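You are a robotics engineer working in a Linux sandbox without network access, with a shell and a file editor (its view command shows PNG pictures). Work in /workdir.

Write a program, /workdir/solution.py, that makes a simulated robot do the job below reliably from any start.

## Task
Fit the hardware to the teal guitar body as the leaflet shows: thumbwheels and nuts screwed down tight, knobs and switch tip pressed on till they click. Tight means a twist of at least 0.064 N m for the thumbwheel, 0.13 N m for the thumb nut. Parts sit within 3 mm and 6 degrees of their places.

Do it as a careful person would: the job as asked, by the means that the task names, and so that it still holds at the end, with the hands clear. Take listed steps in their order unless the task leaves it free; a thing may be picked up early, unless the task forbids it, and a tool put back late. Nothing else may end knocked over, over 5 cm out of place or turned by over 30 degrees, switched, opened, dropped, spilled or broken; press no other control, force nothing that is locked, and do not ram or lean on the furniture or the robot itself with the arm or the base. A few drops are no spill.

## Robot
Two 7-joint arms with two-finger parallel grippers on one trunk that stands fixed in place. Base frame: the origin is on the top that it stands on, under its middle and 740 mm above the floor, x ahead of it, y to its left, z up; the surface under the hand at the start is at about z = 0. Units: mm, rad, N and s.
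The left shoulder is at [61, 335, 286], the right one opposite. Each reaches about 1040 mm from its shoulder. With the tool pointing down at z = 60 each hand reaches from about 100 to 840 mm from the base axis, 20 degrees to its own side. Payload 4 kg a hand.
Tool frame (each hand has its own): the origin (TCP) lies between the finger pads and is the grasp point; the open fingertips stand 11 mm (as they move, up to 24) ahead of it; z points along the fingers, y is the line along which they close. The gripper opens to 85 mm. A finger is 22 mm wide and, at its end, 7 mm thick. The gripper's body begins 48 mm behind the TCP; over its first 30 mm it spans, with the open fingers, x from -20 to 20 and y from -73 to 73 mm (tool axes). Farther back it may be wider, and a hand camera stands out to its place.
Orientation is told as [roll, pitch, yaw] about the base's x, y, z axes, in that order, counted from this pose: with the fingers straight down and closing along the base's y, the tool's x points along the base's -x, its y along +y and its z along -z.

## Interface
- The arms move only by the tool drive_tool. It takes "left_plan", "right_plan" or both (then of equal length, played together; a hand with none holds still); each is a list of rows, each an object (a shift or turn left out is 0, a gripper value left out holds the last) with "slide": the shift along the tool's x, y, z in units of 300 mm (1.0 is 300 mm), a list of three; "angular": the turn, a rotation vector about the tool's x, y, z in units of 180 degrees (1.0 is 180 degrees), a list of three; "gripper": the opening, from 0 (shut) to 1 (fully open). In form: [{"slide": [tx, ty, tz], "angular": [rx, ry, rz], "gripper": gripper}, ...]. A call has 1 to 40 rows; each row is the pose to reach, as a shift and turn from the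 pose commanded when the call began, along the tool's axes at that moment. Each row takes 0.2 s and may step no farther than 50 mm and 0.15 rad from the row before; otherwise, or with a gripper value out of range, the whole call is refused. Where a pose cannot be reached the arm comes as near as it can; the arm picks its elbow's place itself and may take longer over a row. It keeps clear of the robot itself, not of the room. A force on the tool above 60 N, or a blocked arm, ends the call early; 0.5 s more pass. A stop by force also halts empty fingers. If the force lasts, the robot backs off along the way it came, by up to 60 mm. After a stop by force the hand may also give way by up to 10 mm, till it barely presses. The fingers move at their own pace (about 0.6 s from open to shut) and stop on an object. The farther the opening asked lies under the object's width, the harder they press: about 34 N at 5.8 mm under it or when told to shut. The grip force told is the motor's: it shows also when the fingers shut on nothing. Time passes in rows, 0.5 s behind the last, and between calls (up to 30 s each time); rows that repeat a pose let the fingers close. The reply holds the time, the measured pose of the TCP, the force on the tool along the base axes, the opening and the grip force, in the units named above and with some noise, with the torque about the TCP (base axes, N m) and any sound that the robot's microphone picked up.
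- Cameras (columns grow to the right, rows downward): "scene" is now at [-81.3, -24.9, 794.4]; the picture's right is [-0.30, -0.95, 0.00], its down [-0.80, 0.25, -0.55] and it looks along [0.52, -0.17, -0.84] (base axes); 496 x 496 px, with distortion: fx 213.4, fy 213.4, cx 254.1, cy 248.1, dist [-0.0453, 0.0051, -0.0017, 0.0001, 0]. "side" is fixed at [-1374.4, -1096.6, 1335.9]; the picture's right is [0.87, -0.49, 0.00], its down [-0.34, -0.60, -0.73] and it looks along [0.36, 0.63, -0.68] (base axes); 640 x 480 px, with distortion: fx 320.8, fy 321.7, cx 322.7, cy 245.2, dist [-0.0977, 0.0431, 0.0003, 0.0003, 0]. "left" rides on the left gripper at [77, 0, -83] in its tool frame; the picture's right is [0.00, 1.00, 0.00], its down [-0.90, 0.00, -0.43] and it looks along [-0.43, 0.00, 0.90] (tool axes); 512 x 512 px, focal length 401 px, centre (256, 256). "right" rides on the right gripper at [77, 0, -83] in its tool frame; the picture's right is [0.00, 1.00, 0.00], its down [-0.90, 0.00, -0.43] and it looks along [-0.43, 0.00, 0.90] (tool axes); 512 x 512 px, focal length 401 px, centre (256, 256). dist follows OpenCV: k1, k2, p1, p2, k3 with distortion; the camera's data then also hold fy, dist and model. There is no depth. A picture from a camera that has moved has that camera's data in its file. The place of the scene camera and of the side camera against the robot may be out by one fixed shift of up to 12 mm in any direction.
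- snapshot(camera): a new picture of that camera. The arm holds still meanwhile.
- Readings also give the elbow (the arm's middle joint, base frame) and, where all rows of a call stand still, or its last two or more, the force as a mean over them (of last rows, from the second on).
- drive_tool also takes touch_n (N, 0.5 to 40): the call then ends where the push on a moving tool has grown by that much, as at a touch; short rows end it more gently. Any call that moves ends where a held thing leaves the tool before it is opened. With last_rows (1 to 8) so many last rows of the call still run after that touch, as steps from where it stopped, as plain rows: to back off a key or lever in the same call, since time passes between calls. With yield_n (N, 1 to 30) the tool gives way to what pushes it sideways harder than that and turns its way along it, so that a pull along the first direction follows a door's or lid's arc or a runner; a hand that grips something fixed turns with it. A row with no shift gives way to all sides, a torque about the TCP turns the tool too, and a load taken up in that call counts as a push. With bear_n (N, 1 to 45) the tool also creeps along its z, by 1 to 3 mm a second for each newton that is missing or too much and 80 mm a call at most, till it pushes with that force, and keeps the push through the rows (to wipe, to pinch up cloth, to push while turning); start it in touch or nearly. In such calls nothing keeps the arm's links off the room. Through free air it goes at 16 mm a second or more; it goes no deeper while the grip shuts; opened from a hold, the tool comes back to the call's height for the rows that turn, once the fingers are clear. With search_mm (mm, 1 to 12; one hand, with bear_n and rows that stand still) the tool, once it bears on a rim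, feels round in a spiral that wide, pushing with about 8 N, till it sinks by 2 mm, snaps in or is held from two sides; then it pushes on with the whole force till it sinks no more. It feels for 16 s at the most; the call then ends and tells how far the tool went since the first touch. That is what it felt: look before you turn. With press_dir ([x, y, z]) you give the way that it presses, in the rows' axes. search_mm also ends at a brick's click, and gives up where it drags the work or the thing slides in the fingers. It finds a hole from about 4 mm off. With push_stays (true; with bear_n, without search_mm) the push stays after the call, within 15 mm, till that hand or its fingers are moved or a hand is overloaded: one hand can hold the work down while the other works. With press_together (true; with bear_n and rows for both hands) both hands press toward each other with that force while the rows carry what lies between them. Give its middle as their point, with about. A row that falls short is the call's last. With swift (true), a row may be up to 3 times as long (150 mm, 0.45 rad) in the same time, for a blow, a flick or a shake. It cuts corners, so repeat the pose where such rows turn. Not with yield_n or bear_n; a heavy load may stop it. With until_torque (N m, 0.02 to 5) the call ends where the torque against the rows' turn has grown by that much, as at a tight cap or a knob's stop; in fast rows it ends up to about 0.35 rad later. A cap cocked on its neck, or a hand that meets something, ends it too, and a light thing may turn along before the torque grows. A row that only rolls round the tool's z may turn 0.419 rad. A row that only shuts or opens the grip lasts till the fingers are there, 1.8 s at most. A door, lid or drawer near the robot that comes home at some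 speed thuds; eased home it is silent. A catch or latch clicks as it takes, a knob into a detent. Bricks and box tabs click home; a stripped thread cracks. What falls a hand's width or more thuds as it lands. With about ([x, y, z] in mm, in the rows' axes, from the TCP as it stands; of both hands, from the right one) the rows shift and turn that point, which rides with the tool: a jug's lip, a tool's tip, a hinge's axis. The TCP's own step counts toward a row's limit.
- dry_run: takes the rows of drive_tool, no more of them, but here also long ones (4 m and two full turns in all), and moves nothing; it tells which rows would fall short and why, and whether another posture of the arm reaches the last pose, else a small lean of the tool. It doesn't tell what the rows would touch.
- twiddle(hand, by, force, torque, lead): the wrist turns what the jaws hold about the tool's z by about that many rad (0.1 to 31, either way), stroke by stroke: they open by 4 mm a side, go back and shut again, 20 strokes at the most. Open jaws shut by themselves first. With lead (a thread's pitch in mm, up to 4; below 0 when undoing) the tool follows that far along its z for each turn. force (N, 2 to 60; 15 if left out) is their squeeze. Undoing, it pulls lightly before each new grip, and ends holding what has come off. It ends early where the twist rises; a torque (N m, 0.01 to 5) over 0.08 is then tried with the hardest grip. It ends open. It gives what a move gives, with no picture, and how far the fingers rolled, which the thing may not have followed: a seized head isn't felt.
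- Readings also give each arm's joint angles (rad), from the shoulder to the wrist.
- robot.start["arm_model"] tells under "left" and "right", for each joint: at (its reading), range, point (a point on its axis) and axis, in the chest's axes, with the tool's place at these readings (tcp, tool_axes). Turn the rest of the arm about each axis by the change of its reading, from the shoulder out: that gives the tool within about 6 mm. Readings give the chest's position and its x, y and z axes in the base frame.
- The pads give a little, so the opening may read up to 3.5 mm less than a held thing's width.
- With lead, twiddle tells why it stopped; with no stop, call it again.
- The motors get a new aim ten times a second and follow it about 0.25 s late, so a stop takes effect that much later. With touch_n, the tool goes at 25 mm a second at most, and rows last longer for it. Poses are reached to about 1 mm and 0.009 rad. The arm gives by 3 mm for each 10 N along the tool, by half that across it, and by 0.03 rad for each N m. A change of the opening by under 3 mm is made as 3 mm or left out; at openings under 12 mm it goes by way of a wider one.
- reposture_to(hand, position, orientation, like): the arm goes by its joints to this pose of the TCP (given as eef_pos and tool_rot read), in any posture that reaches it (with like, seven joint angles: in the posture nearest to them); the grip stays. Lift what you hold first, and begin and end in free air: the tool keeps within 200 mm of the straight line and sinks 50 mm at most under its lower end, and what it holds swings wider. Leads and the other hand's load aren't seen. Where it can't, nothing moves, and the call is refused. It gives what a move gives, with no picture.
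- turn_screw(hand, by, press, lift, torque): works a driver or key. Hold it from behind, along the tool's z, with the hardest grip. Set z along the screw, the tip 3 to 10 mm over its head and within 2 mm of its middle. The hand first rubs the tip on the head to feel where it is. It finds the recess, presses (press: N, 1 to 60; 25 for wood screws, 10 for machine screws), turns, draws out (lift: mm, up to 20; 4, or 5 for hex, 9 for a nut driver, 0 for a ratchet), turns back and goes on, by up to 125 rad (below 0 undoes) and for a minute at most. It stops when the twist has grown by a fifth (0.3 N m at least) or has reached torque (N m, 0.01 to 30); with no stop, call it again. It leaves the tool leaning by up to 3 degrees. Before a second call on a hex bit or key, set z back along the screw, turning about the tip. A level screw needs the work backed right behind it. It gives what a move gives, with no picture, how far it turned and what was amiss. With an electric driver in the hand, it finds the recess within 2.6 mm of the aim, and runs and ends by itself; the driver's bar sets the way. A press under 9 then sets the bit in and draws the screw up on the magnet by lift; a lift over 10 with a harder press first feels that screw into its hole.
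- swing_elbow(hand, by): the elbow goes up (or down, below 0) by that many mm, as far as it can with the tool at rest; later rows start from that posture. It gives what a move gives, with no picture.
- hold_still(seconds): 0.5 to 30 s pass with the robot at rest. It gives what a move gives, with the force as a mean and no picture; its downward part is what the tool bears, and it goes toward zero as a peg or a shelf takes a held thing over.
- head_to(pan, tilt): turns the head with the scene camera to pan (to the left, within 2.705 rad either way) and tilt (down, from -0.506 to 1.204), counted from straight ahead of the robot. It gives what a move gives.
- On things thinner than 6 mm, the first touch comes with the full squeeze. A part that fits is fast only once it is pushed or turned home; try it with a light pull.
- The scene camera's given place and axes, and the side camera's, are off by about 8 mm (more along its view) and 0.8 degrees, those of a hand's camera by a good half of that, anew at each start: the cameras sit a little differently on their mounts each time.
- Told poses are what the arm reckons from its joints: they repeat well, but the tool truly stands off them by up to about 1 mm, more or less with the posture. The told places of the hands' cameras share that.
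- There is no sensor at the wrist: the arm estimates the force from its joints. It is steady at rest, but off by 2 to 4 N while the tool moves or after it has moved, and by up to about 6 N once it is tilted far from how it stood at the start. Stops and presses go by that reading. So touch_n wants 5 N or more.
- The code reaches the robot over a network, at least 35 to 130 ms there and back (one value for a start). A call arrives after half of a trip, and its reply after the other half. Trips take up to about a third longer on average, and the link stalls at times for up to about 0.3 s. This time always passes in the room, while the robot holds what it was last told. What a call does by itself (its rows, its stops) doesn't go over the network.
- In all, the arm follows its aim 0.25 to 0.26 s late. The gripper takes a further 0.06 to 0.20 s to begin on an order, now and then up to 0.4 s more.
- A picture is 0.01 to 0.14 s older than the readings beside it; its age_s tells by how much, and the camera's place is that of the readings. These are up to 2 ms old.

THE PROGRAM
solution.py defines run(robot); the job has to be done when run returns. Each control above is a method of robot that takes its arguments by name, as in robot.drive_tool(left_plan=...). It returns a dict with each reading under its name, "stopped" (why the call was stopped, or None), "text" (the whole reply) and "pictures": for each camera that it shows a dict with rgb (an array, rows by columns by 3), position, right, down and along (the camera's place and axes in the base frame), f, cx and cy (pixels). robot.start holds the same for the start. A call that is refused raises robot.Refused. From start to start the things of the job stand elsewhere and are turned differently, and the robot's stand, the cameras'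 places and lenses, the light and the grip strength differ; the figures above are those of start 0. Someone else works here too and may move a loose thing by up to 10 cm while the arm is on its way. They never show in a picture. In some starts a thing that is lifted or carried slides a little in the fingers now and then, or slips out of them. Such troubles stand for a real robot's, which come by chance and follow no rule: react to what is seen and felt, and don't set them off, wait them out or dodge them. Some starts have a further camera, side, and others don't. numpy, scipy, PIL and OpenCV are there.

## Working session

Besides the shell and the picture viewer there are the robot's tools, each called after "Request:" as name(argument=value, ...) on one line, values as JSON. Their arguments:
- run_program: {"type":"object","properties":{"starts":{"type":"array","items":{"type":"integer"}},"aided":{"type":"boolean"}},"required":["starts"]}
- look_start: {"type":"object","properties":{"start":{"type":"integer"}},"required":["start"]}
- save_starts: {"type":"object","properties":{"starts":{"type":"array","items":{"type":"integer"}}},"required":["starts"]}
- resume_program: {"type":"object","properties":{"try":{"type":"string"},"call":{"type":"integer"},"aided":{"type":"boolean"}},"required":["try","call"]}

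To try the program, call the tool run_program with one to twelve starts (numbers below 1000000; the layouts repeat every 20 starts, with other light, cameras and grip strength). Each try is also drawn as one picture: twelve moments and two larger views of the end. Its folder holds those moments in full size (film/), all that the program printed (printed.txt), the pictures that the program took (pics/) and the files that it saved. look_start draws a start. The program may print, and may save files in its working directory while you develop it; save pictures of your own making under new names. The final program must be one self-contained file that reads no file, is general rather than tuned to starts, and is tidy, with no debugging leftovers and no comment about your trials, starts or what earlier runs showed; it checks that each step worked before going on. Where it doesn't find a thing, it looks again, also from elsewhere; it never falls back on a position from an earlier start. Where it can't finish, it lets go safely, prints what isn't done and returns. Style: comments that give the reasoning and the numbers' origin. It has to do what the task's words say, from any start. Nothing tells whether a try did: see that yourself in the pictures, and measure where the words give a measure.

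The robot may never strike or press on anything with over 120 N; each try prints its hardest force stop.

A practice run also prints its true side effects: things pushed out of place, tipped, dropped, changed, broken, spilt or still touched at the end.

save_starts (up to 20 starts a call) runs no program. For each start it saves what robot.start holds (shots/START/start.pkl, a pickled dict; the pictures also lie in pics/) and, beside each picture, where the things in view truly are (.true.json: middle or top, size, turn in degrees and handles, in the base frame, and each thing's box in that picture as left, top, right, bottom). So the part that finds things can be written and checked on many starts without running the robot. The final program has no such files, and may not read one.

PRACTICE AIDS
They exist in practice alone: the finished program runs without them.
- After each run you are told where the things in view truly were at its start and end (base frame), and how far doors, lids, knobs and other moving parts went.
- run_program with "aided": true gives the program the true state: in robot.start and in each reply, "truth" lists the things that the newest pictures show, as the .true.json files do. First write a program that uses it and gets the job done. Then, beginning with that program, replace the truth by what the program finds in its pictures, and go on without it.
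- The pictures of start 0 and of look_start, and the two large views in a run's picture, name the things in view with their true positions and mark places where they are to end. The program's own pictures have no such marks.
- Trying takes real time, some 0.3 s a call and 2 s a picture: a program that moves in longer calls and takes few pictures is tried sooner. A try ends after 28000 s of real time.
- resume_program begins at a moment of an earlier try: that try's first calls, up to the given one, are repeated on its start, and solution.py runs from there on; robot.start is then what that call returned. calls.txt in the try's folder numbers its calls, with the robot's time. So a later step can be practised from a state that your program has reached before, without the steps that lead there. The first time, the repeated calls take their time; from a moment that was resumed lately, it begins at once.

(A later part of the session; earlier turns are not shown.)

```bash
cd /workdir; cat src/k_work.py
```

```text
# ---------------------------------------------------------------- the work

HOVER = 22.0    # how far over a thing the hand stops to look


class Fitter(Bench):
    """Picks, places, screws and presses, and looks whether each has worked."""

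    # ---- measuring from near

    def look_twice(self, arm, hover, but=None):
        """Two pictures for depth, the second from hover. The tool's axes stay, and with them the arm's errors."""
        heading = turn_z(math.atan2(hover.R[1, 0], hover.R[0, 0]))
        # Set back by 55 mm the camera is nearly over the thing.
        shifts = [(-55, 0, 5), (-55, 0, 40), (-25, 45, 20), (-25, -45, 20), (0, 45, 40), (0, -45, 40), (45, 0, 30), (0, 0, 60)]
        poses = [hover.shifted(heading @ shift) for shift in shifts]
        views = self.look_from(arm, [Choice(k / 2, pose) for k, pose in enumerate(poses)])
        if arm.load is not None:
            self.check_hold(arm)
        self.go(arm, hover, but)
        return views + [arm.look()]

    def refit_loose(self, part, views):
        """Measure where a part lies that is about to be taken. Returns whether it is there."""
        kind, frame = part.kind, part.frame
        own, turns = frame.inverse() @ part.pose, bool(kind.period or part.lies)
        guesses = nudges(frame, x=range(-6, 7), y=range(-6, 7), z=(-1.5, 0, 1.5),
                         yaw=np.arange(-2, 3) * 1.2 / kind.radius if turns else [0])
        found, match = locate(views, kind.edges.moved(own), guesses, [1, 1, 1, 0, 0, 0.05 * turns])
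        paint = max(paint_fits(view, kind.lying if part.lies else kind.standing, found) for view in views)
        log('loose', kind.name, 'at', (found @ own).apply(UP * kind.height / 2), 'off', found.p - frame.p, round(wrap(found.yaw - frame.yaw), 3), 'match', match, 'paint', round(paint, 2))  # DEV
        if match.mean() < 0.35 or paint < 0.3:
            return False
        part.pose = found @ own
        return True

    def refit_held(self, arm, views):
        """Measure how the part sits in the fingers: it may have slid or turned between the pads."""
        kind, views = arm.load.kind, views[-1:]
        tool = views[0].tool
        pads = tool @ Pose((0, 0, tip_reach(arm.width) - 4))
        own = pads.inverse() @ tool @ arm.held
        spread = [0.4, 0.6, 0.4, 0.002, 0.002, 0.015 * bool(kind.period)]
        found, match = locate(views, kind.edges.moved(own), [pads], spread, tool.R)
        guesses = nudges(pads, tool.R, x=range(-4, 5), z=range(-3, 10), pitch=np.arange(-6, 7) * 0.05)
        other, other_match = locate(views, kind.edges.moved(own), guesses, np.add(spread, [0.5, 0, 0.5, 0, 0.02, 0]), tool.R)
        log('held', kind.name, pads.local(found.p), Rotation.from_matrix(pads.R.T @ found.R).as_rotvec(degrees=True), match, '| free', pads.local(other.p), Rotation.from_matrix(pads.R.T @ other.R).as_rotvec(degrees=True), other_match)  # DEV
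        if other_match[0] > match[0] + 0.06:
            found = other
        arm.held = tool.inverse() @ found @ own

    def uncovered(self, edges, views):
        """The edges that no fitted part hides."""
        rays = np.array([unit(view.camera.p - edges.points) for view in views])
        points = edges.points + rays * np.array([0, 3, 7, 12, 18, 26])[:, None, None, None]
        hidden = [part.prism().gaps(points, 0.01).min((0, 1)) < 0 for part in self.parts if part.seat is not None]
        return edges[~np.any(hidden, 0)] if hidden else edges

    def refit_body(self, views, seat, cover):
        """Measure the body's pose near a seat. cover is a part in the way, with its pose in each picture."""
        kind, poses = cover
        views = [copy.copy(view) for view in views]
        for view, pose in zip(views, poses):
            view.usable = view.usable.copy()
            for corners in kind.blocks:
                view.hide(pose.apply(corners), 4)
        at = self.body @ seat
        edges = self.uncovered(LANDMARKS.moved(self.body), views)
        edges = edges[np.any([view.shows(view.project(edges.points)) for view in views], 0)].moved(at.inverse())
        guesses = nudges(at, x=range(-4, 5), y=range(-4, 5), z=(-1, 0, 1), yaw=(-0.01, 0, 0.01))
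        found, match = locate(views, edges, guesses, [1, 1, 1, 0, 0, 0.01])
        log('body', 'off', found.p - at.p, round(np.degrees(wrap(found.yaw - at.yaw)), 2), 'match', match, 'points', len(edges.points))  # DEV
        if match.max() < 0.3:
            return False
        self.set_body(found @ seat.inverse())
        return True

    def regain_body(self, arm):
        """The body is not where it was: find it from above, and then its fittings."""
        views = self.refind_body(arm)
        views += self.look_from(arm, [Choice(abs(lean - 0.3), aimed(self.body.p, heading, lean, 260))
                                      for heading in np.arange(12) * math.pi / 6 for lean in (0, 0.3, 0.6)])
        if views:
            edges = self.uncovered(LANDMARKS.moved(self.body), views).moved(self.body.inverse())
            guesses = nudges(self.body, x=np.arange(-9, 10, 1.5), y=np.arange(-9, 10, 1.5), yaw=np.arange(-5, 6) * 0.012)
            self.set_body(locate(views, edges, guesses, [1, 1, 1, 0, 0, 0.01])[0])

    # ---- taking and putting down

    def check_hold(self, arm):
        arm.settle()
        if arm.width < arm.holding - 3:
            raise Trouble(f'the {arm.load.kind.name} has left the fingers')

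    def hover_over(self, part, pose):
        """pose raised till the fingertips are HOVER above the part."""
        return pose.shifted(UP * (part.prism().top + HOVER - pose.apply([0, 0, tip_reach(0)])[2]))

    def missing(self, part):
        self.parts.remove(part)
        self.phantoms.append(part)
        print(f'The {part.kind.name} is not at {part.middle[:2].round()}; looking for it.')
        self.seek(part.kind, part.middle)

    def open_for(self, arm, width):
        arm.grip(width + SPARE)

    def tell_ends(self, part):
        """Look at one end of a lying part to see whether that is the one with the hole."""
        kind, obstacles = part.kind, self.obstacles(part)
        poses = [self.hover_over(part, part.frame @ Pose((0, 0, 24), tool_axes(heading + skew, lean)))
                 for heading in (0, math.pi) for skew in (0, -0.3, 0.3) for lean in (0, -0.25)]
        choices = {arm: self.easiest(arm, poses, hand_balls(2 * kind.radius, 30), obstacles) for arm in self.arms}
        arm = min(choices, key=lambda arm: choices[arm].cost + 0.3 * arm.parked)
        if choices[arm].pose is None:
            raise Trouble(f'no hand gets a look at the end of the {kind.name}')
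        self.open_for(arm, 2 * kind.radius + 20)
        views = self.look_twice(arm, choices[arm].pose, part)
        if not self.refit_loose(part, views):
            return self.missing(part)
        view = views[-1]
        facing_top = part.pose.local(view.camera.p)[2] > 0
        middle, around = (view.colours(view.project(part.pose.apply(lifted(circle(diameter), kind.height * facing_top)))).mean()
                          for diameter in (1.5, 8.5))
        log('end', facing_top, middle, around, view.project(part.middle))  # DEV
        if (middle < 0.75 * around) == facing_top:
            part.pose = part.pose @ Pose(UP * kind.height, turn_y(math.pi))
        part.ends_known = True
        self.ground(part)

    def take(self, move):
        """Returns whether the hand now holds the part."""
        arm, part = move.arm, move.part
        planned = part.frame
        self.open_for(arm, move.width)
        hover = self.hover_over(part, move.pick)
        if not self.refit_loose(part, self.look_twice(arm, hover, part)):
            self.missing(part)
            return False
        pick = part.frame @ planned.inverse() @ move.pick
        if np.linalg.norm((pick.p - move.pick.p)[:2]) > 4:
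            self.ground(part)
            return False
        self.failures.append(pick)
        if not arm.can_follow(straight(arm.aim, pick)):
            raise Trouble(f'the {arm.name} arm does not get down to the {part.kind.name}')
        arm.slide(self.hover_over(part, pick).shifted(UP * (6 - HOVER)))
        short = arm.creep(pick)
        log('down', round(short, 2), arm.pose.p - pick.p, 'lift', arm.lift)  # DEV
        if short > 2:
            raise Trouble(f'the fingers met something {short:.0f} mm above the grip on the {part.kind.name}')
        # The pads bring the part to their middle; the other two ways it stays as the hand met it.
        held = (pick.inverse() @ part.pose).shifted(arm.pose.local(pick.p) * [1, 0, 1])
        arm.grip(0)
        arm.settle()
        log('shut', round(arm.width, 1), 'of', move.width, 'moved', arm.pose.p - pick.p, 'lift', arm.lift)  # DEV
        # The pads give, so the opening reads up to 3.5 mm less than the width.
        if not -4.5 < arm.width - move.width < 2:
            raise Trouble(f'the fingers shut to {arm.width:.0f} mm on a {part.kind.name} of {move.width:.0f} mm')
        self.failures.pop()
        arm.load, arm.held, arm.holding = part, held, arm.width
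        arm.slide(arm.aim.shifted(UP * (HOVER + 8)))
        return True

    def let_go(self, arm):
        """Open the fingers and go straight up, clear of the part."""
        part, arm.load = arm.load, None
        part.pose = arm.pose @ arm.held
        arm.grip(arm.holding + 1.5 + SPARE)
        arm.slide(self.hover_over(part, arm.aim))

    def put_down(self, arm, target):
        """Stand or lay what the hand holds on the table."""
        part = arm.load
        _, pose = self.placing(arm, part.kind, arm.held, arm.holding + 1.5, target, self.obstacles())
        if pose is None:
            raise Trouble(f'there is no room to put the {part.kind.name} down')
        self.go(arm, pose.shifted(UP * 40))
        views = [arm.look()]
        self.check_hold(arm)
        expected = arm.held
        self.refit_held(arm, views)
        pose = pose @ expected @ arm.held.inverse()
        arm.slide(pose.shifted(UP * 8))
        arm.settle()
        unloaded = arm.lift
        short = arm.feel(pose.shifted(-UP * 0.7))
        log('put down', round(short, 2), arm.lift - unloaded)  # DEV
        arm.ease(unloaded)
        self.let_go(arm)
        part.pose = part.frame @ part.kind.lying.offset if part.lies else part.frame
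        part.pose = part.pose.shifted(UP * (self.room.floor(part.middle) - part.frame.p[2]))

    # ---- fitting

    def line_up(self, arm, seat):
        """Bring the held part over its seat and measure both. Returns the tool pose at which to let go."""
        kind = arm.load.kind
        for _ in range(4):
            _, pose = self.placing(arm, kind, arm.held, arm.holding + 1.5, self.body @ seat, self.obstacles())
            if pose is None:
                raise Trouble(f'the {kind.name} cannot be brought to its seat in this grip')
            release = self.body.inverse() @ pose @ arm.held
            views = self.look_twice(arm, pose.shifted(UP * (max(kind.entry, 8) + HOVER - release.p[2])))
            self.check_hold(arm)
            self.refit_held(arm, views)
            if not self.refit_body(views, seat, (kind, [view.tool @ arm.held for view in views])):
                self.regain_body(arm)
                continue
            if kind is RING:
                # A ring goes round its pickup, which has a little play in the cavity.
                pickup = min((part for part in self.parts if part.seat is not None),
                             key=lambda part: np.linalg.norm((part.seat.p - seat.p)[:2]))
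                release = Pose(pickup.seat.p * [1, 1, 0] + UP * release.p[2],
                               turn_z(wrap(pickup.seat.yaw, math.pi)) @ release.R)
            goal = self.body @ release @ arm.held.inverse()
            distance, angle = goal.gap(pose)
            if distance < 5 and angle < 0.08:
                return goal
        raise Trouble(f'the {kind.name} and its seat are not seen clearly enough')

    def insert(self, arm, seat):
        """Lower the held part onto its seat, press it on if it is of that kind, and let go."""
        part, kind = arm.load, arm.load.kind
        goal = self.line_up(arm, seat)

        def depth(pose):
            return kind.entry - self.body.local((pose @ arm.held).p)[2]

        for gap in (6, 2.5, 2):
            arm.slide(goal.shifted(UP * (depth(goal) + gap)))
            arm.settle()
        unloaded, arm.heard_click = arm.lift, False
        log('above', arm.pose.p - goal.p, np.degrees(arm.pose.gap(goal)[1]), 'depth wanted', depth(goal))  # DEV
        if depth(goal) > kind.entry - seat.p[2] - 1:
            goal = goal.shifted(-UP * 1.2)
        arm.feel(goal)
        log('lowered', arm.pose.p - goal.p, 'depth', depth(arm.pose), 'force', arm.read('contact_force'), 'lift', arm.lift - unloaded)  # DEV
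        if depth(arm.pose) < min(2, depth(goal) - 1.5):
            arm.push(10, search_mm=4)
            log('searched', arm.pose.p - goal.p, 'depth', depth(arm.pose), 'force', arm.read('contact_force'))  # DEV
            if depth(arm.pose) < 2:
                arm.ease(unloaded)
                self.failures.append(goal)
                arm.slide(arm.aim.shifted(UP * HOVER))
                raise Trouble(f'the {kind.name} does not go onto its seat')
        if kind in PRESSED_ON:
            # The pads hold about 27 N along the fingers.
            for force in (20, 27):
                if not arm.heard_click:
                    arm.push(force)
                    log('pressed', force, 'depth', depth(arm.pose), arm.heard_click)  # DEV
            part.fast = arm.heard_click
        arm.ease(unloaded)
        log('eased', 'depth', depth(arm.pose), 'lift', arm.lift - unloaded)  # DEV
        self.let_go(arm)
        self.examine(arm, arm.aim, part, seat)

    def examine(self, arm, hover, part, seat):
        """Measure where a part is on its seat, and count it as fitted if all is right."""
        kind = part.kind
        views = self.look_twice(arm, hover, part)
        if not self.refit_body(views, seat, (kind, [part.pose] * 2)):
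            self.regain_body(arm)
            raise Trouble('the body has moved')
        home = min((self.body @ seat @ alike for alike in kind.alike()), key=lambda pose: pose.gap(part.pose)[1])
        edges = kind.edges[kind.edges.points[:, 2] + seat.p[2] > -0.1]
        guesses = nudges(home, x=(-1, 0, 1), y=(-1, 0, 1), z=np.arange(-2, kind.entry - seat.p[2] + 2))
        found, match = locate(views, edges, guesses, [1, 1, 1, 0.02, 0.02, 0.03 * bool(kind.period)])
        off, tilt = home.local(found.p), math.acos(min(1.0, found.R[2, 2]))
        log('seat', kind.name, 'off', off, 'tilt', round(np.degrees(tilt), 1), 'yaw', round(np.degrees(wrap(found.yaw - home.yaw)), 1), 'match', match)  # DEV
        log_fit(views, edges, found)  # DEV
        part.pose = found
        if match.max() < 0.25:
            return self.missing(part)
        needs_force = kind in TORQUES or kind in PRESSED_ON
        # Two thirds of the 3 mm and 6 degrees allowed leave room for the measurement's own error.
        if np.linalg.norm(off) < 2 and tilt < 0.07 and (part.fast or not needs_force):
            part.seat = self.body.inverse() @ found
            part.home = seat

    def come_over(self, part, seat, hold):
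        """Bring a hand upright over a part that is on its post or shaft. Returns the arm and the pose for this hold."""
        obstacles, tool = self.obstacles(part), tool_for(hold, 0, -PAD_HALF)
        poses = [part.frame @ alike @ tool for alike in part.kind.alike()]
        choices = {arm: self.easiest(arm, poses, hand_balls(hold.width, SPARE), obstacles) for arm in self.arms}
        arm = min(choices, key=lambda arm: choices[arm].cost + 0.3 * arm.parked)
        pose = choices[arm].pose
        if pose is None:
            raise Trouble(f'no hand gets upright over the {part.kind.name}')
        self.open_for(arm, 2 * part.kind.radius)
        self.examine(arm, self.hover_over(part, pose), part, seat)
        axis = self.body.apply(seat.p)
        return arm, Pose([axis[0], axis[1], part.pose.p[2] + tool.p[2]], pose.R)

    def tighten(self, part, seat):
        kind = part.kind
        arm, pose = self.come_over(part, seat, holds(kind)[0])
        if self.started(kind, seat) is not part:
            return
        lowest = pose.p[2] - (part.pose.p[2] - self.body.apply(seat.p)[2])
        arm.slide(self.hover_over(part, pose).shifted(UP * (6 - HOVER)))
        if arm.creep(pose) > 2:
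            raise Trouble(f'the fingers do not get round the {kind.name}')
        stops = 0
        for _ in range(20):
            # One turn a call on a thread of 1 mm pitch; in between, the drift off the axis is taken out.
            stopped = arm.call('twiddle', hand=arm.name, by=2 * math.pi, lead=1, force=25, torque=TORQUES[kind])
            rolled = float(re.search(r'fingers rolled: *(-?[\d.]+)', arm.reply['text']).group(1))
            arm.settle()
            log('twiddled', rolled, stopped, 'off', arm.pose.p - pose.p, 'over lowest', round(arm.pose.p[2] - lowest, 2), 'width', arm.width, 'roll', round(wrap(arm.pose.yaw - pose.yaw), 2), 'F', arm.read('contact_force'), 'J', arm.read('joint angles'))  # DEV
            # A single stop may be a mere snag; tight is what stops again without turning on.
            stops = stops + 1 if stopped and 'torque' in stopped and (rolled < 0.3 or not stops) else int(bool(stopped))
            if stops > 1:
                part.fast = True
                break
            arm.slide(Pose([pose.p[0], pose.p[1], max(arm.pose.p[2], lowest)], Pose(R=turn_z(wrap(arm.pose.yaw - pose.yaw)) @ pose.R).R))
        arm.slide(self.hover_over(part, arm.aim))
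        self.examine(arm, self.hover_over(part, pose), part, seat)

    def press_home(self, part, seat):
        """Press with the shut fingertips on a part that has not clicked in the grip."""
        arm, pose = self.come_over(part, seat, Hold(0, 0, 0, 0, 0, part.kind.height + 3))
        if self.started(part.kind, seat) is not part:
            return
        arm.grip(0)
        arm.slide(pose)
        arm.settle()
        unloaded, arm.heard_click = arm.lift, False
        arm.feel(pose.shifted(-UP * 8))
        arm.push(36)
        log('pressed home', arm.pose.p - pose.p, arm.heard_click)  # DEV
        arm.ease(unloaded)
        arm.slide(self.hover_over(part, arm.aim))
        # Having borne more than any of these fits needs, it is judged by its height alone.
        part.fast = True
        self.open_for(arm, 2 * part.kind.radius)
        self.examine(arm, arm.aim, part, seat)

    def started(self, kind, seat):
        """The part that is on this seat's post or shaft and only needs screwing or pressing home, if any."""
        for part in self.parts:
            if part.kind is kind and part.seat is None and (kind in TORQUES or kind in PRESSED_ON):
                x, y, z = self.body.local(part.pose.p) - seat.p
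                if math.hypot(x, y) < 2.5 and -3 < z < kind.entry - seat.p[2] + 1 and part.pose.R[2, 2] > 0.98:
                    return part
        return None

    def step_towards(self, kind, seat):
        """Do the next thing that brings a part of this kind nearer to being fitted."""
        for arm in self.arms:
            if arm.load is not None:
                return self.insert(arm, seat)
        part = self.started(kind, seat)
        if part is not None:
            return (self.tighten if kind in TORQUES else self.press_home)(part, seat)
        loose = [part for part in self.parts if part.kind is kind and part.seat is None]
        if not loose:
            return self.seek(kind)
        for part in loose:
            if part.lies and kind in PRESSED_ON and not part.ends_known:
                return self.tell_ends(part)
        moves = [move for move in (self.next_move(part, seat) for part in loose) if move]
        if not moves:
            self.look_round(loose[0])
            raise Trouble(f'no hand has room to take a {kind.name}')
        target = self.body @ seat
        move = min(moves, key=lambda move: move.cost + 3 * (move.target.gap(target)[0] > 1))
        log('move', kind.name, move.arm.name, 'cost', round(move.cost, 2), 'w', move.width, 'lean', round(math.asin(move.pick.R[2, 0]), 2), 'from', move.part.middle, 'to', move.target.p)  # DEV
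        if self.take(move):
            if move.target.gap(target)[0] > 1:
                self.put_down(move.arm, move.target)
            else:
                self.insert(move.arm, seat)

    def recover(self, arm):
        """After trouble: note what has fallen, and get an empty hand up out of whatever it is in."""
        arm.settle()
        part = arm.load
        if part is not None and arm.width < arm.holding - 3:
            arm.load = None
            part.pose = arm.pose @ arm.held
            self.parts.remove(part)
            arm.slide(arm.aim.shifted(UP * 30))
            self.seek(part.kind, part.middle)
        elif part is None and not arm.parked and arm.aim.p[2] < 130:
            arm.grip(arm.width + SPARE)
            arm.slide(arm.aim.shifted(UP * 40))

    def fit(self, kind, seat):
        troubles = 0
        for _ in range(16):
            if any(part.home is seat for part in self.parts):
                return
            log('---', kind.name, seat.p)  # DEV
            try:
                self.step_towards(kind, seat)
            except Trouble as trouble:
                print(f'Trying again: {trouble}.')
                log('TROUBLE', trouble)  # DEV
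                troubles += 1
                if troubles > 5:
                    raise
                for arm in self.arms:
                    self.recover(arm)
        raise Trouble(f'the {kind.name} does not end up fitted')

    def finish(self):
        """Put down whatever is still held, take the hands away and tell what is not done."""
        for arm in self.arms:
            with contextlib.suppress(Trouble, self.robot.Refused):
                if arm.load is not None:
                    for spot in self.free_spots(arm.load, arm.pose.p)[:8]:
                        with contextlib.suppress(Trouble):
                            if arm.load is not None:
                                self.put_down(arm, upright(spot, (arm.pose @ arm.held).yaw))
                if not arm.parked:
                    self.park(arm)
        undone = [kind.name for kind in LEAFLET_ORDER for seat in kind.seats
                  if not any(part.home is seat for part in self.parts)]
        print('Not done: ' + ', '.join(undone) + '.' if undone else 'All parts are fitted.')


def run(robot):
    fitter = Fitter(robot)
    try:
        fitter.survey()
        for kind in LEAFLET_ORDER:
            for seat in kind.seats:
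                fitter.fit(kind, seat)
    except (Trouble, robot.Refused) as trouble:
        print(f'Stopped: {trouble}.')
    fitter.finish()
```

```bash
cd /workdir; grep -v 'joints allow' runs/012_start5/log.txt | grep -v ' found ' | cut -c1-260 | tail -n 75
```

```text
   264 #35 --- thumbwheel [-41. -37.   2.]
   264 #35 move thumbwheel left cost 0.66 w 19.16 lean 0.0 from [574.73 285.09   4.  ] to [313.51  52.11  47.6 ]
   276 #37 loose thumbwheel at [574.53 285.32   2.86] off [-0.2   0.24 -1.14] 0.0 match [0.81 0.86] paint 1.0
   284 #37 down 0.76 [ 0.57 -0.12  0.76] lift 2.2
   286 #37 shut 17.6 of 19.16 moved [ 0.57 -0.12  0.66] lift 2.2
   303 #39 held thumbwheel [-0.48 -0.32 -0.01] [-0. -0.  0.] [0.89] | free [-1.7  -0.3   1.66] [ 0.   -2.24 -0.  ] [0.9]
   303 #39 body off [-0.31  0.31 -0.57] 0.0 match [0.63 0.75] points 1212
   312 #39 above [-0.03  0.07 20.64] 0.16 depth wanted 18.0
   316 #39 lowered [ 0.07 -0.13 17.24] depth 1.96 force [-5.1  1.1  2. ] lift -0.8
   324 #39 searched [-0.83 -0.13  5.44] depth 13.76 force [-1.9  2.2  4.4]
   324 #39 eased depth 13.76 lift 1.6
   336 #41 body off [ 0.19 -0.16  0.3 ] -0.05 match [0.68 0.77] points 861
   336 #41 seat thumbwheel off [ 0.05 -0.52  4.39] tilt 1.0 yaw -0.0 match [0.74 0.73]
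   336 #41 --- thumbwheel [-41. -37.   2.]
   347 #43 body off [-0.15 -0.06  0.08] -0.02 match [0.72 0.8 ] points 869
   347 #43 seat thumbwheel off [-0.16 -0.39  4.14] tilt 1.3 yaw -0.0 match [0.78 0.7 ]
   378 #43        twiddle {'hand': 'left', 'by': 6.283185307179586, 'lead': 1, 'force': 25, 'torque': 0.1} -> None | fingers rolled: 6.283 / strokes: 3
   381 #43 twiddled 6.28 None off [-0.44 -0.2   0.65] over lowest 4.8 width 28.0 roll 3.14 F [-3.3  1.   1.7] J [ 0.2   0.74 -0.94  2.03  0.84  0.81  2.3 ]
   413 #43        twiddle {'hand': 'left', 'by': 6.283185307179586, 'lead': 1, 'force': 25, 'torque': 0.1} -> None | fingers rolled: 6.283 / strokes: 3
   414 #43 twiddled 6.28 None off [-0.64  0.1   0.15] over lowest 4.3 width 28.0 roll 3.14 F [-3.4  0.1  3.7] J [ 0.17  0.77 -0.99  2.04  0.9   0.85  2.23]
   447 #43        twiddle {'hand': 'left', 'by': 6.283185307179586, 'lead': 1, 'force': 25, 'torque': 0.1} -> None | fingers rolled: 6.283 / strokes: 3
   448 #43 twiddled 6.28 None off [-0.34 -0.4   0.15] over lowest 4.3 width 28.0 roll 3.14 F [-2.1  1.5  2.7] J [ 0.17  0.78 -1.    2.04  0.91  0.86  2.22]
   480 #43        twiddle {'hand': 'left', 'by': 6.283185307179586, 'lead': 1, 'force': 25, 'torque': 0.1} -> None | fingers rolled: 6.283 / strokes: 3
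   482 #43 twiddled 6.28 None off [-0.34 -0.6  -0.15] over lowest 4.0 width 27.7 roll 3.13 F [-3.7  0.9  1.4] J [ 0.17  0.79 -1.02  2.04  0.92  0.87  2.22]
   514 #43        twiddle {'hand': 'left', 'by': 6.283185307179586, 'lead': 1, 'force': 25, 'torque': 0.1} -> None | fingers rolled: 6.283 / strokes: 3
   515 #43 twiddled 6.28 None off [-0.54 -0.3  -0.15] over lowest 4.0 width 27.7 roll 3.13 F [-2.7  0.2  0.8] J [ 0.16  0.79 -1.02  2.03  0.92  0.88  2.23]
   556 #43        twiddle {'hand': 'left', 'by': 6.283185307179586, 'lead': 1, 'force': 25, 'torque': 0.1} -> the twist at the wrist rose to the torque asked for | fingers rolled: 5.864 / strokes: 4 / stopped: the twist at the wrist rose to the torque asked fo
   557 #43 twiddled 5.86 the twist at the wrist rose to the torque asked for off [-0.74 -0.3   0.45] over lowest 4.6 width 27.7 roll -2.2 F [-3.4  1.8  1.9] J [ 0.28  0.68 -0.8   2.04  0.72  0.74  1.46]
   570 #43        twiddle {'hand': 'left', 'by': 6.283185307179586, 'lead': 1, 'force': 25, 'torque': 0.1} -> the twist at the wrist rose to the torque asked for | fingers rolled: 0.035 / strokes: 2 / stopped: the twist at the wrist rose to the torque asked fo
   571 #43 twiddled 0.04 the twist at the wrist rose to the torque asked for off [ 0.46 -0.1   0.45] over lowest 4.6 width 27.7 roll -2.27 F [-2.4 -0.3  2.1] J [ 0.27  0.68 -0.81  2.04  0.74  0.74  1.51]
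   585 #45 body off [ 0.39 -0.11 -0.08] 0.02 match [0.69 0.78] points 861
   585 #45 seat thumbwheel off [ 0.03 -0.5  -0.52] tilt 0.9 yaw -0.0 match [0.76 0.75]
   585 #45 --- thumbwheel [-41.  37.   2.]
   585 #45 move thumbwheel left cost 2.0 w 19.16 lean 0.0 from [424.09 226.51   6.  ] to [387.63  51.65  47.34]
   599 #47 loose thumbwheel at [423.49 225.9    5.14] off [-0.6  -0.62 -0.86] -0.0 match [0.92 0.83] paint 1.0
   608 #47 down 0.08 [-0.09  0.1   0.08] lift 2.3
   610 #47 shut 17.6 of 19.16 moved [-0.09  0.    0.28] lift 3.3
   626 #49 held thumbwheel [-0.36 -0.23  0.05] [-0.   -0.01 -0.  ] [0.87] | free [-1.6  -0.24  1.59] [ 0.   -2.43 -0.  ] [0.91]
   626 #49 body off [ 0.1   0.36 -0.02] -0.01 match [0.74 0.76] points 685
   636 #49 above [ 0.1   0.29 19.56] 0.38 depth wanted 18.0
   640 #49 lowered [0.   0.09 6.26] depth 12.94 force [-2.7  0.7  1.7] lift -0.9
   640 #49 eased depth 12.94 lift -0.9
   652 #51 body off [-0.15 -0.03 -0.15] 0.03 match [0.76 0.78] points 686
   652 #51 seat thumbwheel off [ 0.33 -0.15  5.12] tilt 0.4 yaw 0.0 match [0.75 0.74]
   652 #51 --- thumbwheel [-41.  37.   2.]
   665 #53 body off [0.2  0.07 0.04] 0.06 match [0.75 0.79] points 667
   665 #53 seat thumbwheel off [ 0.4  -0.12  5.14] tilt 0.3 yaw -0.0 match [0.77 0.71]
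   696 #53        twiddle {'hand': 'left', 'by': 6.283185307179586, 'lead': 1, 'force': 25, 'torque': 0.1} -> None | fingers rolled: 6.283 / strokes: 3
   697 #53 twiddled 6.28 None off [-0.48  0.16 -0.34] over lowest 4.8 width 28.0 roll -3.14 F [-3.9  0.8  2.6] J [ 0.09  0.86 -1.    1.86  0.9   0.96  2.42]
   730 #53        twiddle {'hand': 'left', 'by': 6.283185307179586, 'lead': 1, 'force': 25, 'torque': 0.1} -> None | fingers rolled: 6.283 / strokes: 3
   731 #53 twiddled 6.28 None off [-0.58  0.06 -0.54] over lowest 4.6 width 28.0 roll -3.14 F [-2.9 -0.8  2.4] J [ 0.09  0.85 -0.99  1.87  0.9   0.94  2.42]
   763 #53        twiddle {'hand': 'left', 'by': 6.283185307179586, 'lead': 1, 'force': 25, 'torque': 0.1} -> None | fingers rolled: 6.283 / strokes: 3
   764 #53 twiddled 6.28 None off [-0.98 -0.14 -0.84] over lowest 4.3 width 28.0 roll -3.13 F [-2.3 -0.3  0.8] J [ 0.09  0.85 -0.99  1.86  0.89  0.95  2.42]
   796 #53        twiddle {'hand': 'left', 'by': 6.283185307179586, 'lead': 1, 'force': 25, 'torque': 0.1} -> None | fingers rolled: 6.283 / strokes: 3
   797 #53 twiddled 6.28 None off [-0.38  0.16 -0.94] over lowest 4.2 width 28.0 roll -3.13 F [-4.2  0.5  1.3] J [ 0.09  0.85 -0.99  1.86  0.89  0.95  2.42]
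   830 #53        twiddle {'hand': 'left', 'by': 6.283185307179586, 'lead': 1, 'force': 25, 'torque': 0.1} -> None | fingers rolled: 6.283 / strokes: 3
   831 #53 twiddled 6.28 None off [-0.18 -0.04 -0.74] over lowest 4.4 width 27.7 roll -3.14 F [-2.1  2.2  1.6] J [ 0.09  0.85 -0.99  1.86  0.9   0.95  2.42]
   872 #53        twiddle {'hand': 'left', 'by': 6.283185307179586, 'lead': 1, 'force': 25, 'torque': 0.1} -> the twist at the wrist rose to the torque asked for | fingers rolled: 5.847 / strokes: 4 / stopped: the twist at the wrist rose to the torque asked fo
   875 #53 twiddled 5.85 the twist at the wrist rose to the torque asked for off [-1.08 -0.04 -1.64] over lowest 3.5 width 27.7 roll -2.24 F [-3.5  0.4  1.9] J [ 0.2   0.75 -0.78  1.86  0.71  0.83  1.68]
   888 #53        twiddle {'hand': 'left', 'by': 6.283185307179586, 'lead': 1, 'force': 25, 'torque': 0.1} -> the twist at the wrist rose to the torque asked for | fingers rolled: 0.035 / strokes: 2 / stopped: the twist at the wrist rose to the torque asked fo
   889 #53 twiddled 0.04 the twist at the wrist rose to the torque asked for off [-0.18  0.36 -2.04] over lowest 3.1 width 27.7 roll -2.29 F [-4.3  2.1  0.7] J [ 0.19  0.76 -0.79  1.87  0.72  0.83  1.73]
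   902 #55 body off [-0.19  0.21 -0.15] -0.07 match [0.75 0.75] points 630
   902 #55 seat thumbwheel off [ 0.03 -0.05 -0.26] tilt 0.5 yaw -0.0 match [0.73 0.76]
   902 #55 --- bridge [-41.   0.  10.]
   902 #55 move bridge right cost 0.55 w 14.0 lean 0.0 from [351.04 249.05   6.5 ] to [350.59  52.47  55.06]
   929 #57 loose bridge at [348.89 248.07   5.79] off [-2.15 -0.98 -0.71] 0.0 match [0.82 0.79] paint 1.0
   937 #57 down -0.18 [ 0.71  0.53 -0.18] lift 2.8
   939 #57 shut 14.0 of 14.0 moved [ 0.71  0.53 -0.18] lift 2.1
   954 #59 held bridge [ 0.25 -0.17  0.14] [-0.    0.03  0.26] [0.69] | free [-2.45 -0.26  2.77] [ 0.01 -0.22 -0.08] [0.7]
   954 #59 body off [-1.11  0.8   0.81] 0.37 match [0.77 0.51] points 795
   965 #59 above [ 0.25 -0.41 11.76] 0.34 depth wanted 10.0
   968 #59 lowered [0.35 0.09 0.66] depth 10.54 force [-2.3 -0.8  3.2] lift 1.9
   968 #59 eased depth 10.54 lift 1.9
   981 #61 body off [ 0.08  0.1  -0.01] -0.06 match [0.79 0.59] points 748
   981 #61 seat bridge off [-0.   -0.64  0.73] tilt 1.2 yaw 0.6 match [0.8  0.75]
```

```bash
cd /workdir; grep -v 'joints allow' runs/012_start2/log.txt | grep -v ' found ' | cut -c1-240 | grep -n 'thumb nut' | head -3;  grep -v 'joints allow' runs/012_start2/log.txt | grep -v ' found ' | cut -c1-240 | tail -n 75
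```

```text
45:   446 #51 --- thumb nut [-91. -41.  20.]
46:   446 #51 move thumb nut right cost 0.97 w 19.16 lean 0.0 from [140.68 142.38   6.  ] to [308.74 103.22  65.57]
47:   470 #53 loose thumb nut at [139.63 143.19   5.42] off [-1.05  0.8  -0.58] 0.0 match [0.88 0.89] paint 1.0
   374 #45 seat spacer off [-0.55 -1.18 -1.19] tilt 1.0 yaw -0.0 match [0.72 0.67]
   374 #45 --- tailpiece [-91.   0.   8.]
   374 #45 move tailpiece left cost 0.7 w 18.0 lean 0.0 from [405.62 293.55   8.  ] to [347.94 103.81  53.46]
   394 #47 loose tailpiece at [406.14 292.95   7.17] off [ 0.52 -0.6  -0.83] -0.0 match [0.9  0.94] paint 1.0
   402 #47 down 0.21 [0.06 0.45 0.21] lift 0.1
   404 #47 shut 18.0 of 18.0 moved [0.06 0.45 0.31] lift 0.5
   417 #49 held tailpiece [-0.23 -0.44  0.14] [ 0.01 -0.05  0.11] [0.82] | free [-0.67 -0.48  1.  ] [ 0.   -0.76  0.  ] [0.83]
   417 #49 body off [ 1.68 -0.58  0.25] -0.03 match [0.72 0.75] points 596
   426 #49 above [ 0.61  0.3  24.12] 0.39 depth wanted 22.0
   431 #49 lowered [0.11 0.1  0.52] depth 22.68 force [1.6 0.9 2.2] lift 3.3
   434 #49 eased depth 22.68 lift 2.0
   446 #51 body off [ 0.12  0.08 -0.15] 0.11 match [0.73 0.75] points 776
   446 #51 seat tailpiece off [ 0.53  0.39 -1.4 ] tilt 1.4 yaw 0.0 match [0.76 0.75]
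   446 #51 --- thumb nut [-91. -41.  20.]
   446 #51 move thumb nut right cost 0.97 w 19.16 lean 0.0 from [140.68 142.38   6.  ] to [308.74 103.22  65.57]
   470 #53 loose thumb nut at [139.63 143.19   5.42] off [-1.05  0.8  -0.58] 0.0 match [0.88 0.89] paint 1.0
   477 #53 down 0.5 [0.07 0.21 0.5 ] lift 2.9
   479 #53 shut 18.8 of 19.16 moved [0.07 0.21 0.4 ] lift 3.4
   493 #55 held thumb nut [-0.64  0.1  -0.32] [-0.01  0.   -0.  ] [0.92] | free [-1.27  0.04  0.53] [-0.01  0.53 -0.  ] [0.92]
   493 #55 body off [-1.67  0.49 -0.01] -0.08 match [0.71 0.67] points 1106
   502 #55 above [-0.21  0.39 12.28] 0.45 depth wanted 10.0
   505 #55 lowered [ 0.19 -0.61  7.28] depth 3.92 force [2.3 0.2 2.1] lift 0.9
   505 #55 eased depth 3.92 lift 0.9
   518 #57 body off [-0.04 -0.15 -0.01] -0.03 match [0.73 0.67] points 1040
   518 #57 seat thumb nut off [ 0.06 -0.23  5.71] tilt 0.5 yaw -0.0 match [0.91 0.88]
   518 #57 --- thumb nut [-91. -41.  20.]
   528 #59 body off [-0.06  0.22 -0.25] 0.03 match [0.73 0.67] points 1041
   528 #59 seat thumb nut off [ 0.09 -0.14  5.86] tilt 0.5 yaw 0.0 match [0.87 0.88]
   560 #59        twiddle {'hand': 'right', 'by': 6.283185307179586, 'lead': 1, 'force': 25, 'torque': 0.2} -> None | fingers rolled: 6.283 / strokes: 3
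   561 #59 twiddled 6.28 None off [ 0.43 -0.18 -1.55] over lowest 4.31 width 28.8 roll 3.14 F [0.9 0.  0.3] J [ 1.38  0.72  0.54  1.63 -0.45  0.92 -2.77]
   593 #59        twiddle {'hand': 'right', 'by': 6.283185307179586, 'lead': 1, 'force': 25, 'torque': 0.2} -> None | fingers rolled: 6.283 / strokes: 3
   594 #59 twiddled 6.28 None off [ 0.03 -0.38 -3.05] over lowest 2.81 width 28.8 roll 3.14 F [ 1.8 -1.1  1.7] J [ 1.4   0.73  0.57  1.64 -0.46  0.92 -2.76]
   626 #59        twiddle {'hand': 'right', 'by': 6.283185307179586, 'lead': 1, 'force': 25, 'torque': 0.2} -> None | fingers rolled: 6.283 / strokes: 3
   627 #59 twiddled 6.28 None off [ 0.33 -0.58 -4.65] over lowest 1.21 width 28.8 roll 3.14 F [ 1.1 -0.7  0.8] J [ 1.4   0.73  0.58  1.64 -0.48  0.91 -2.74]
   660 #59        twiddle {'hand': 'right', 'by': 6.283185307179586, 'lead': 1, 'force': 25, 'torque': 0.2} -> None | fingers rolled: 6.283 / strokes: 3
   661 #59 twiddled 6.28 None off [ 0.63 -0.08 -6.05] over lowest -0.19 width 28.4 roll 3.13 F [ 2.9  0.8 -0.3] J [ 1.41  0.74  0.59  1.63 -0.48  0.93 -2.75]
   693 #59        twiddle {'hand': 'right', 'by': 6.283185307179586, 'lead': 1, 'force': 25, 'torque': 0.2} -> None | fingers rolled: 6.283 / strokes: 3
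   694 #59 twiddled 6.28 None off [ 0.63 -0.78 -6.95] over lowest -1.09 width 28.4 roll 3.13 F [ 0.9 -1.1  2.8] J [ 1.41  0.73  0.59  1.65 -0.5   0.91 -2.73]
   734 #59        twiddle {'hand': 'right', 'by': 6.283185307179586, 'lead': 1, 'force': 25, 'torque': 0.2} -> the twist at the wrist rose to the torque asked for | fingers rolled: 5.864 / strokes: 4 / stopped: the twist at the wrist rose t
   735 #59 twiddled 5.86 the twist at the wrist rose to the torque asked for off [ 0.33 -0.08 -6.25] over lowest -0.39 width 27.6 roll -2.31 F [0.8 0.1 0.7] J [ 1.28  0.7   0.38  1.63 -0.31  0.87 -2.05]
   747 #59        twiddle {'hand': 'right', 'by': 6.283185307179586, 'lead': 1, 'force': 25, 'torque': 0.2} -> the twist at the wrist rose to the torque asked for | fingers rolled: 0.035 / strokes: 2 / stopped: the twist at the wrist rose t
   748 #59 twiddled 0.04 the twist at the wrist rose to the torque asked for off [ 0.33  0.02 -6.25] over lowest -0.39 width 27.6 roll -2.36 F [ 1.3 -3.2  2.3] J [ 1.29  0.7   0.39  1.63 -0.32  0.87 -2.09]
   762 #61 body off [ 0.07 -0.17  0.08] 0.0 match [0.73 0.69] points 1043
   762 #61 seat thumb nut off [ 0.15 -0.38 -0.16] tilt 1.4 yaw -0.0 match [0.89 0.85]
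   762 #61 --- thumb nut [-91.  41.  20.]
   762 #61 move thumb nut left cost 1.45 w 19.16 lean -0.15 from [559.25 405.86   6.  ] to [389.04 103.66  65.39]
   783 #63 loose thumb nut at [560.41 406.1    5.24] off [ 1.16  0.24 -0.76] 0.0 match [0.86 0.9 ] paint 1.0
   791 #63 down -0.2 [-0.07 -0.37 -0.2 ] lift 1.5
   793 #63 shut 18.8 of 19.16 moved [-0.17 -0.37 -0.4 ] lift 1.5
   808 #65 held thumb nut [-0.34 -0.48  0.  ] [-0.01 -0.04 -0.  ] [0.94] | free [-2.7  -0.44  3.01] [-0.01 -2.75  0.  ] [0.9]
   808 #65 body off [ 1.7  -0.27  0.18] 0.04 match [0.64 0.68] points 770
   817 #65 above [ 0.57 -0.14 12.22] 0.39 depth wanted 10.0
   820 #65 lowered [-0.03 -0.24  6.82] depth 4.38 force [ 2.  -0.2  0.3] lift 0.0
   820 #65 eased depth 4.38 lift 0.0
   829 #67 body off [ 0.13 -0.1   0.05] 0.02 match [0.7  0.74] points 640
   829 #67 seat thumb nut off [ 0.2  -0.3   5.74] tilt 0.6 yaw -0.0 match [0.85 0.89]
   829 #67 --- thumb nut [-91.  41.  20.]
   839 #69 body off [-0.05  0.1   0.05] 0.02 match [0.76 0.77] points 545
   839 #69 seat thumb nut off [ 0.31 -0.28  6.06] tilt 0.7 yaw -0.0 match [0.9  0.84]
   869 #69        twiddle {'hand': 'left', 'by': 6.283185307179586, 'lead': 1, 'force': 25, 'torque': 0.2} -> None | fingers rolled: 6.283 / strokes: 3
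   870 #69 twiddled 6.28 None off [-0.23 -0.7  -0.71] over lowest 5.35 width 28.4 roll -3.14 F [ 1.7 -0.9 -0.7] J [-0.02  0.73 -0.95  1.93  0.77  0.89  2.33]
   902 #69        twiddle {'hand': 'left', 'by': 6.283185307179586, 'lead': 1, 'force': 25, 'torque': 0.2} -> None | fingers rolled: 6.283 / strokes: 3
   904 #69 twiddled 6.28 None off [-0.33 -0.6  -1.61] over lowest 4.45 width 28.4 roll -3.14 F [ 0.3  1.5 -0.1] J [-0.02  0.74 -0.96  1.93  0.79  0.91  2.31]
   936 #69        twiddle {'hand': 'left', 'by': 6.283185307179586, 'lead': 1, 'force': 25, 'torque': 0.2} -> None | fingers rolled: 6.283 / strokes: 3
   937 #69 twiddled 6.28 None off [-0.13 -0.5  -2.41] over lowest 3.65 width 28.0 roll 3.14 F [1.  1.  0.8] J [-0.04  0.75 -0.98  1.94  0.8   0.9   2.31]
   969 #69        twiddle {'hand': 'left', 'by': 6.283185307179586, 'lead': 1, 'force': 25, 'torque': 0.2} -> None | fingers rolled: 6.283 / strokes: 3
   970 #69 twiddled 6.28 None off [-0.63 -0.2  -4.21] over lowest 1.85 width 27.6 roll -3.13 F [1.2 0.6 0.7] J [-0.04  0.75 -0.98  1.95  0.81  0.89  2.28]
  1003 #69        twiddle {'hand': 'left', 'by': 6.283185307179586, 'lead': 1, 'force': 25, 'torque': 0.2} -> None | fingers rolled: 6.283 / strokes: 3
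  1004 #69 twiddled 6.28 None off [-0.63 -0.6  -4.81] over lowest 1.25 width 27.6 roll -3.14 F [0.5 1.7 1. ] J [-0.02  0.76 -0.97  1.94  0.82  0.91  2.28]
  1044 #69        twiddle {'hand': 'left', 'by': 6.283185307179586, 'lead': 1, 'force': 25, 'torque': 0.2} -> the twist at the wrist rose to the torque asked for | fingers rolled: 5.864 / strokes: 4 / stopped: the twist at the wrist rose to
  1046 #69 twiddled 5.86 the twist at the wrist rose to the torque asked for off [-0.43 -0.5  -5.21] over lowest 0.85 width 27.6 roll -2.36 F [1.7 0.3 1.5] J [ 0.06  0.68 -0.79  1.94  0.65  0.81  1.67]
  1058 #69        twiddle {'hand': 'left', 'by': 6.283185307179586, 'lead': 1, 'force': 25, 'torque': 0.2} -> the twist at the wrist rose to the torque asked for | fingers rolled: 0.035 / strokes: 2 / stopped: the twist at the wrist rose to
  1059 #69 twiddled 0.04 the twist at the wrist rose to the torque asked for off [-0.33 -0.3  -5.31] over lowest 0.75 width 27.6 roll -2.47 F [ 0.6 -0.6 -0.7] J [ 0.05  0.68 -0.81  1.94  0.68  0.82  1.74]
  1072 #71 body off [0.16 0.08 0.2 ] -0.03 match [0.73 0.75] points 544
  1072 #71 seat thumb nut off [-0.08 -0.13 -0.38] tilt 0.8 yaw 0.0 match [0.92 0.78]
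```

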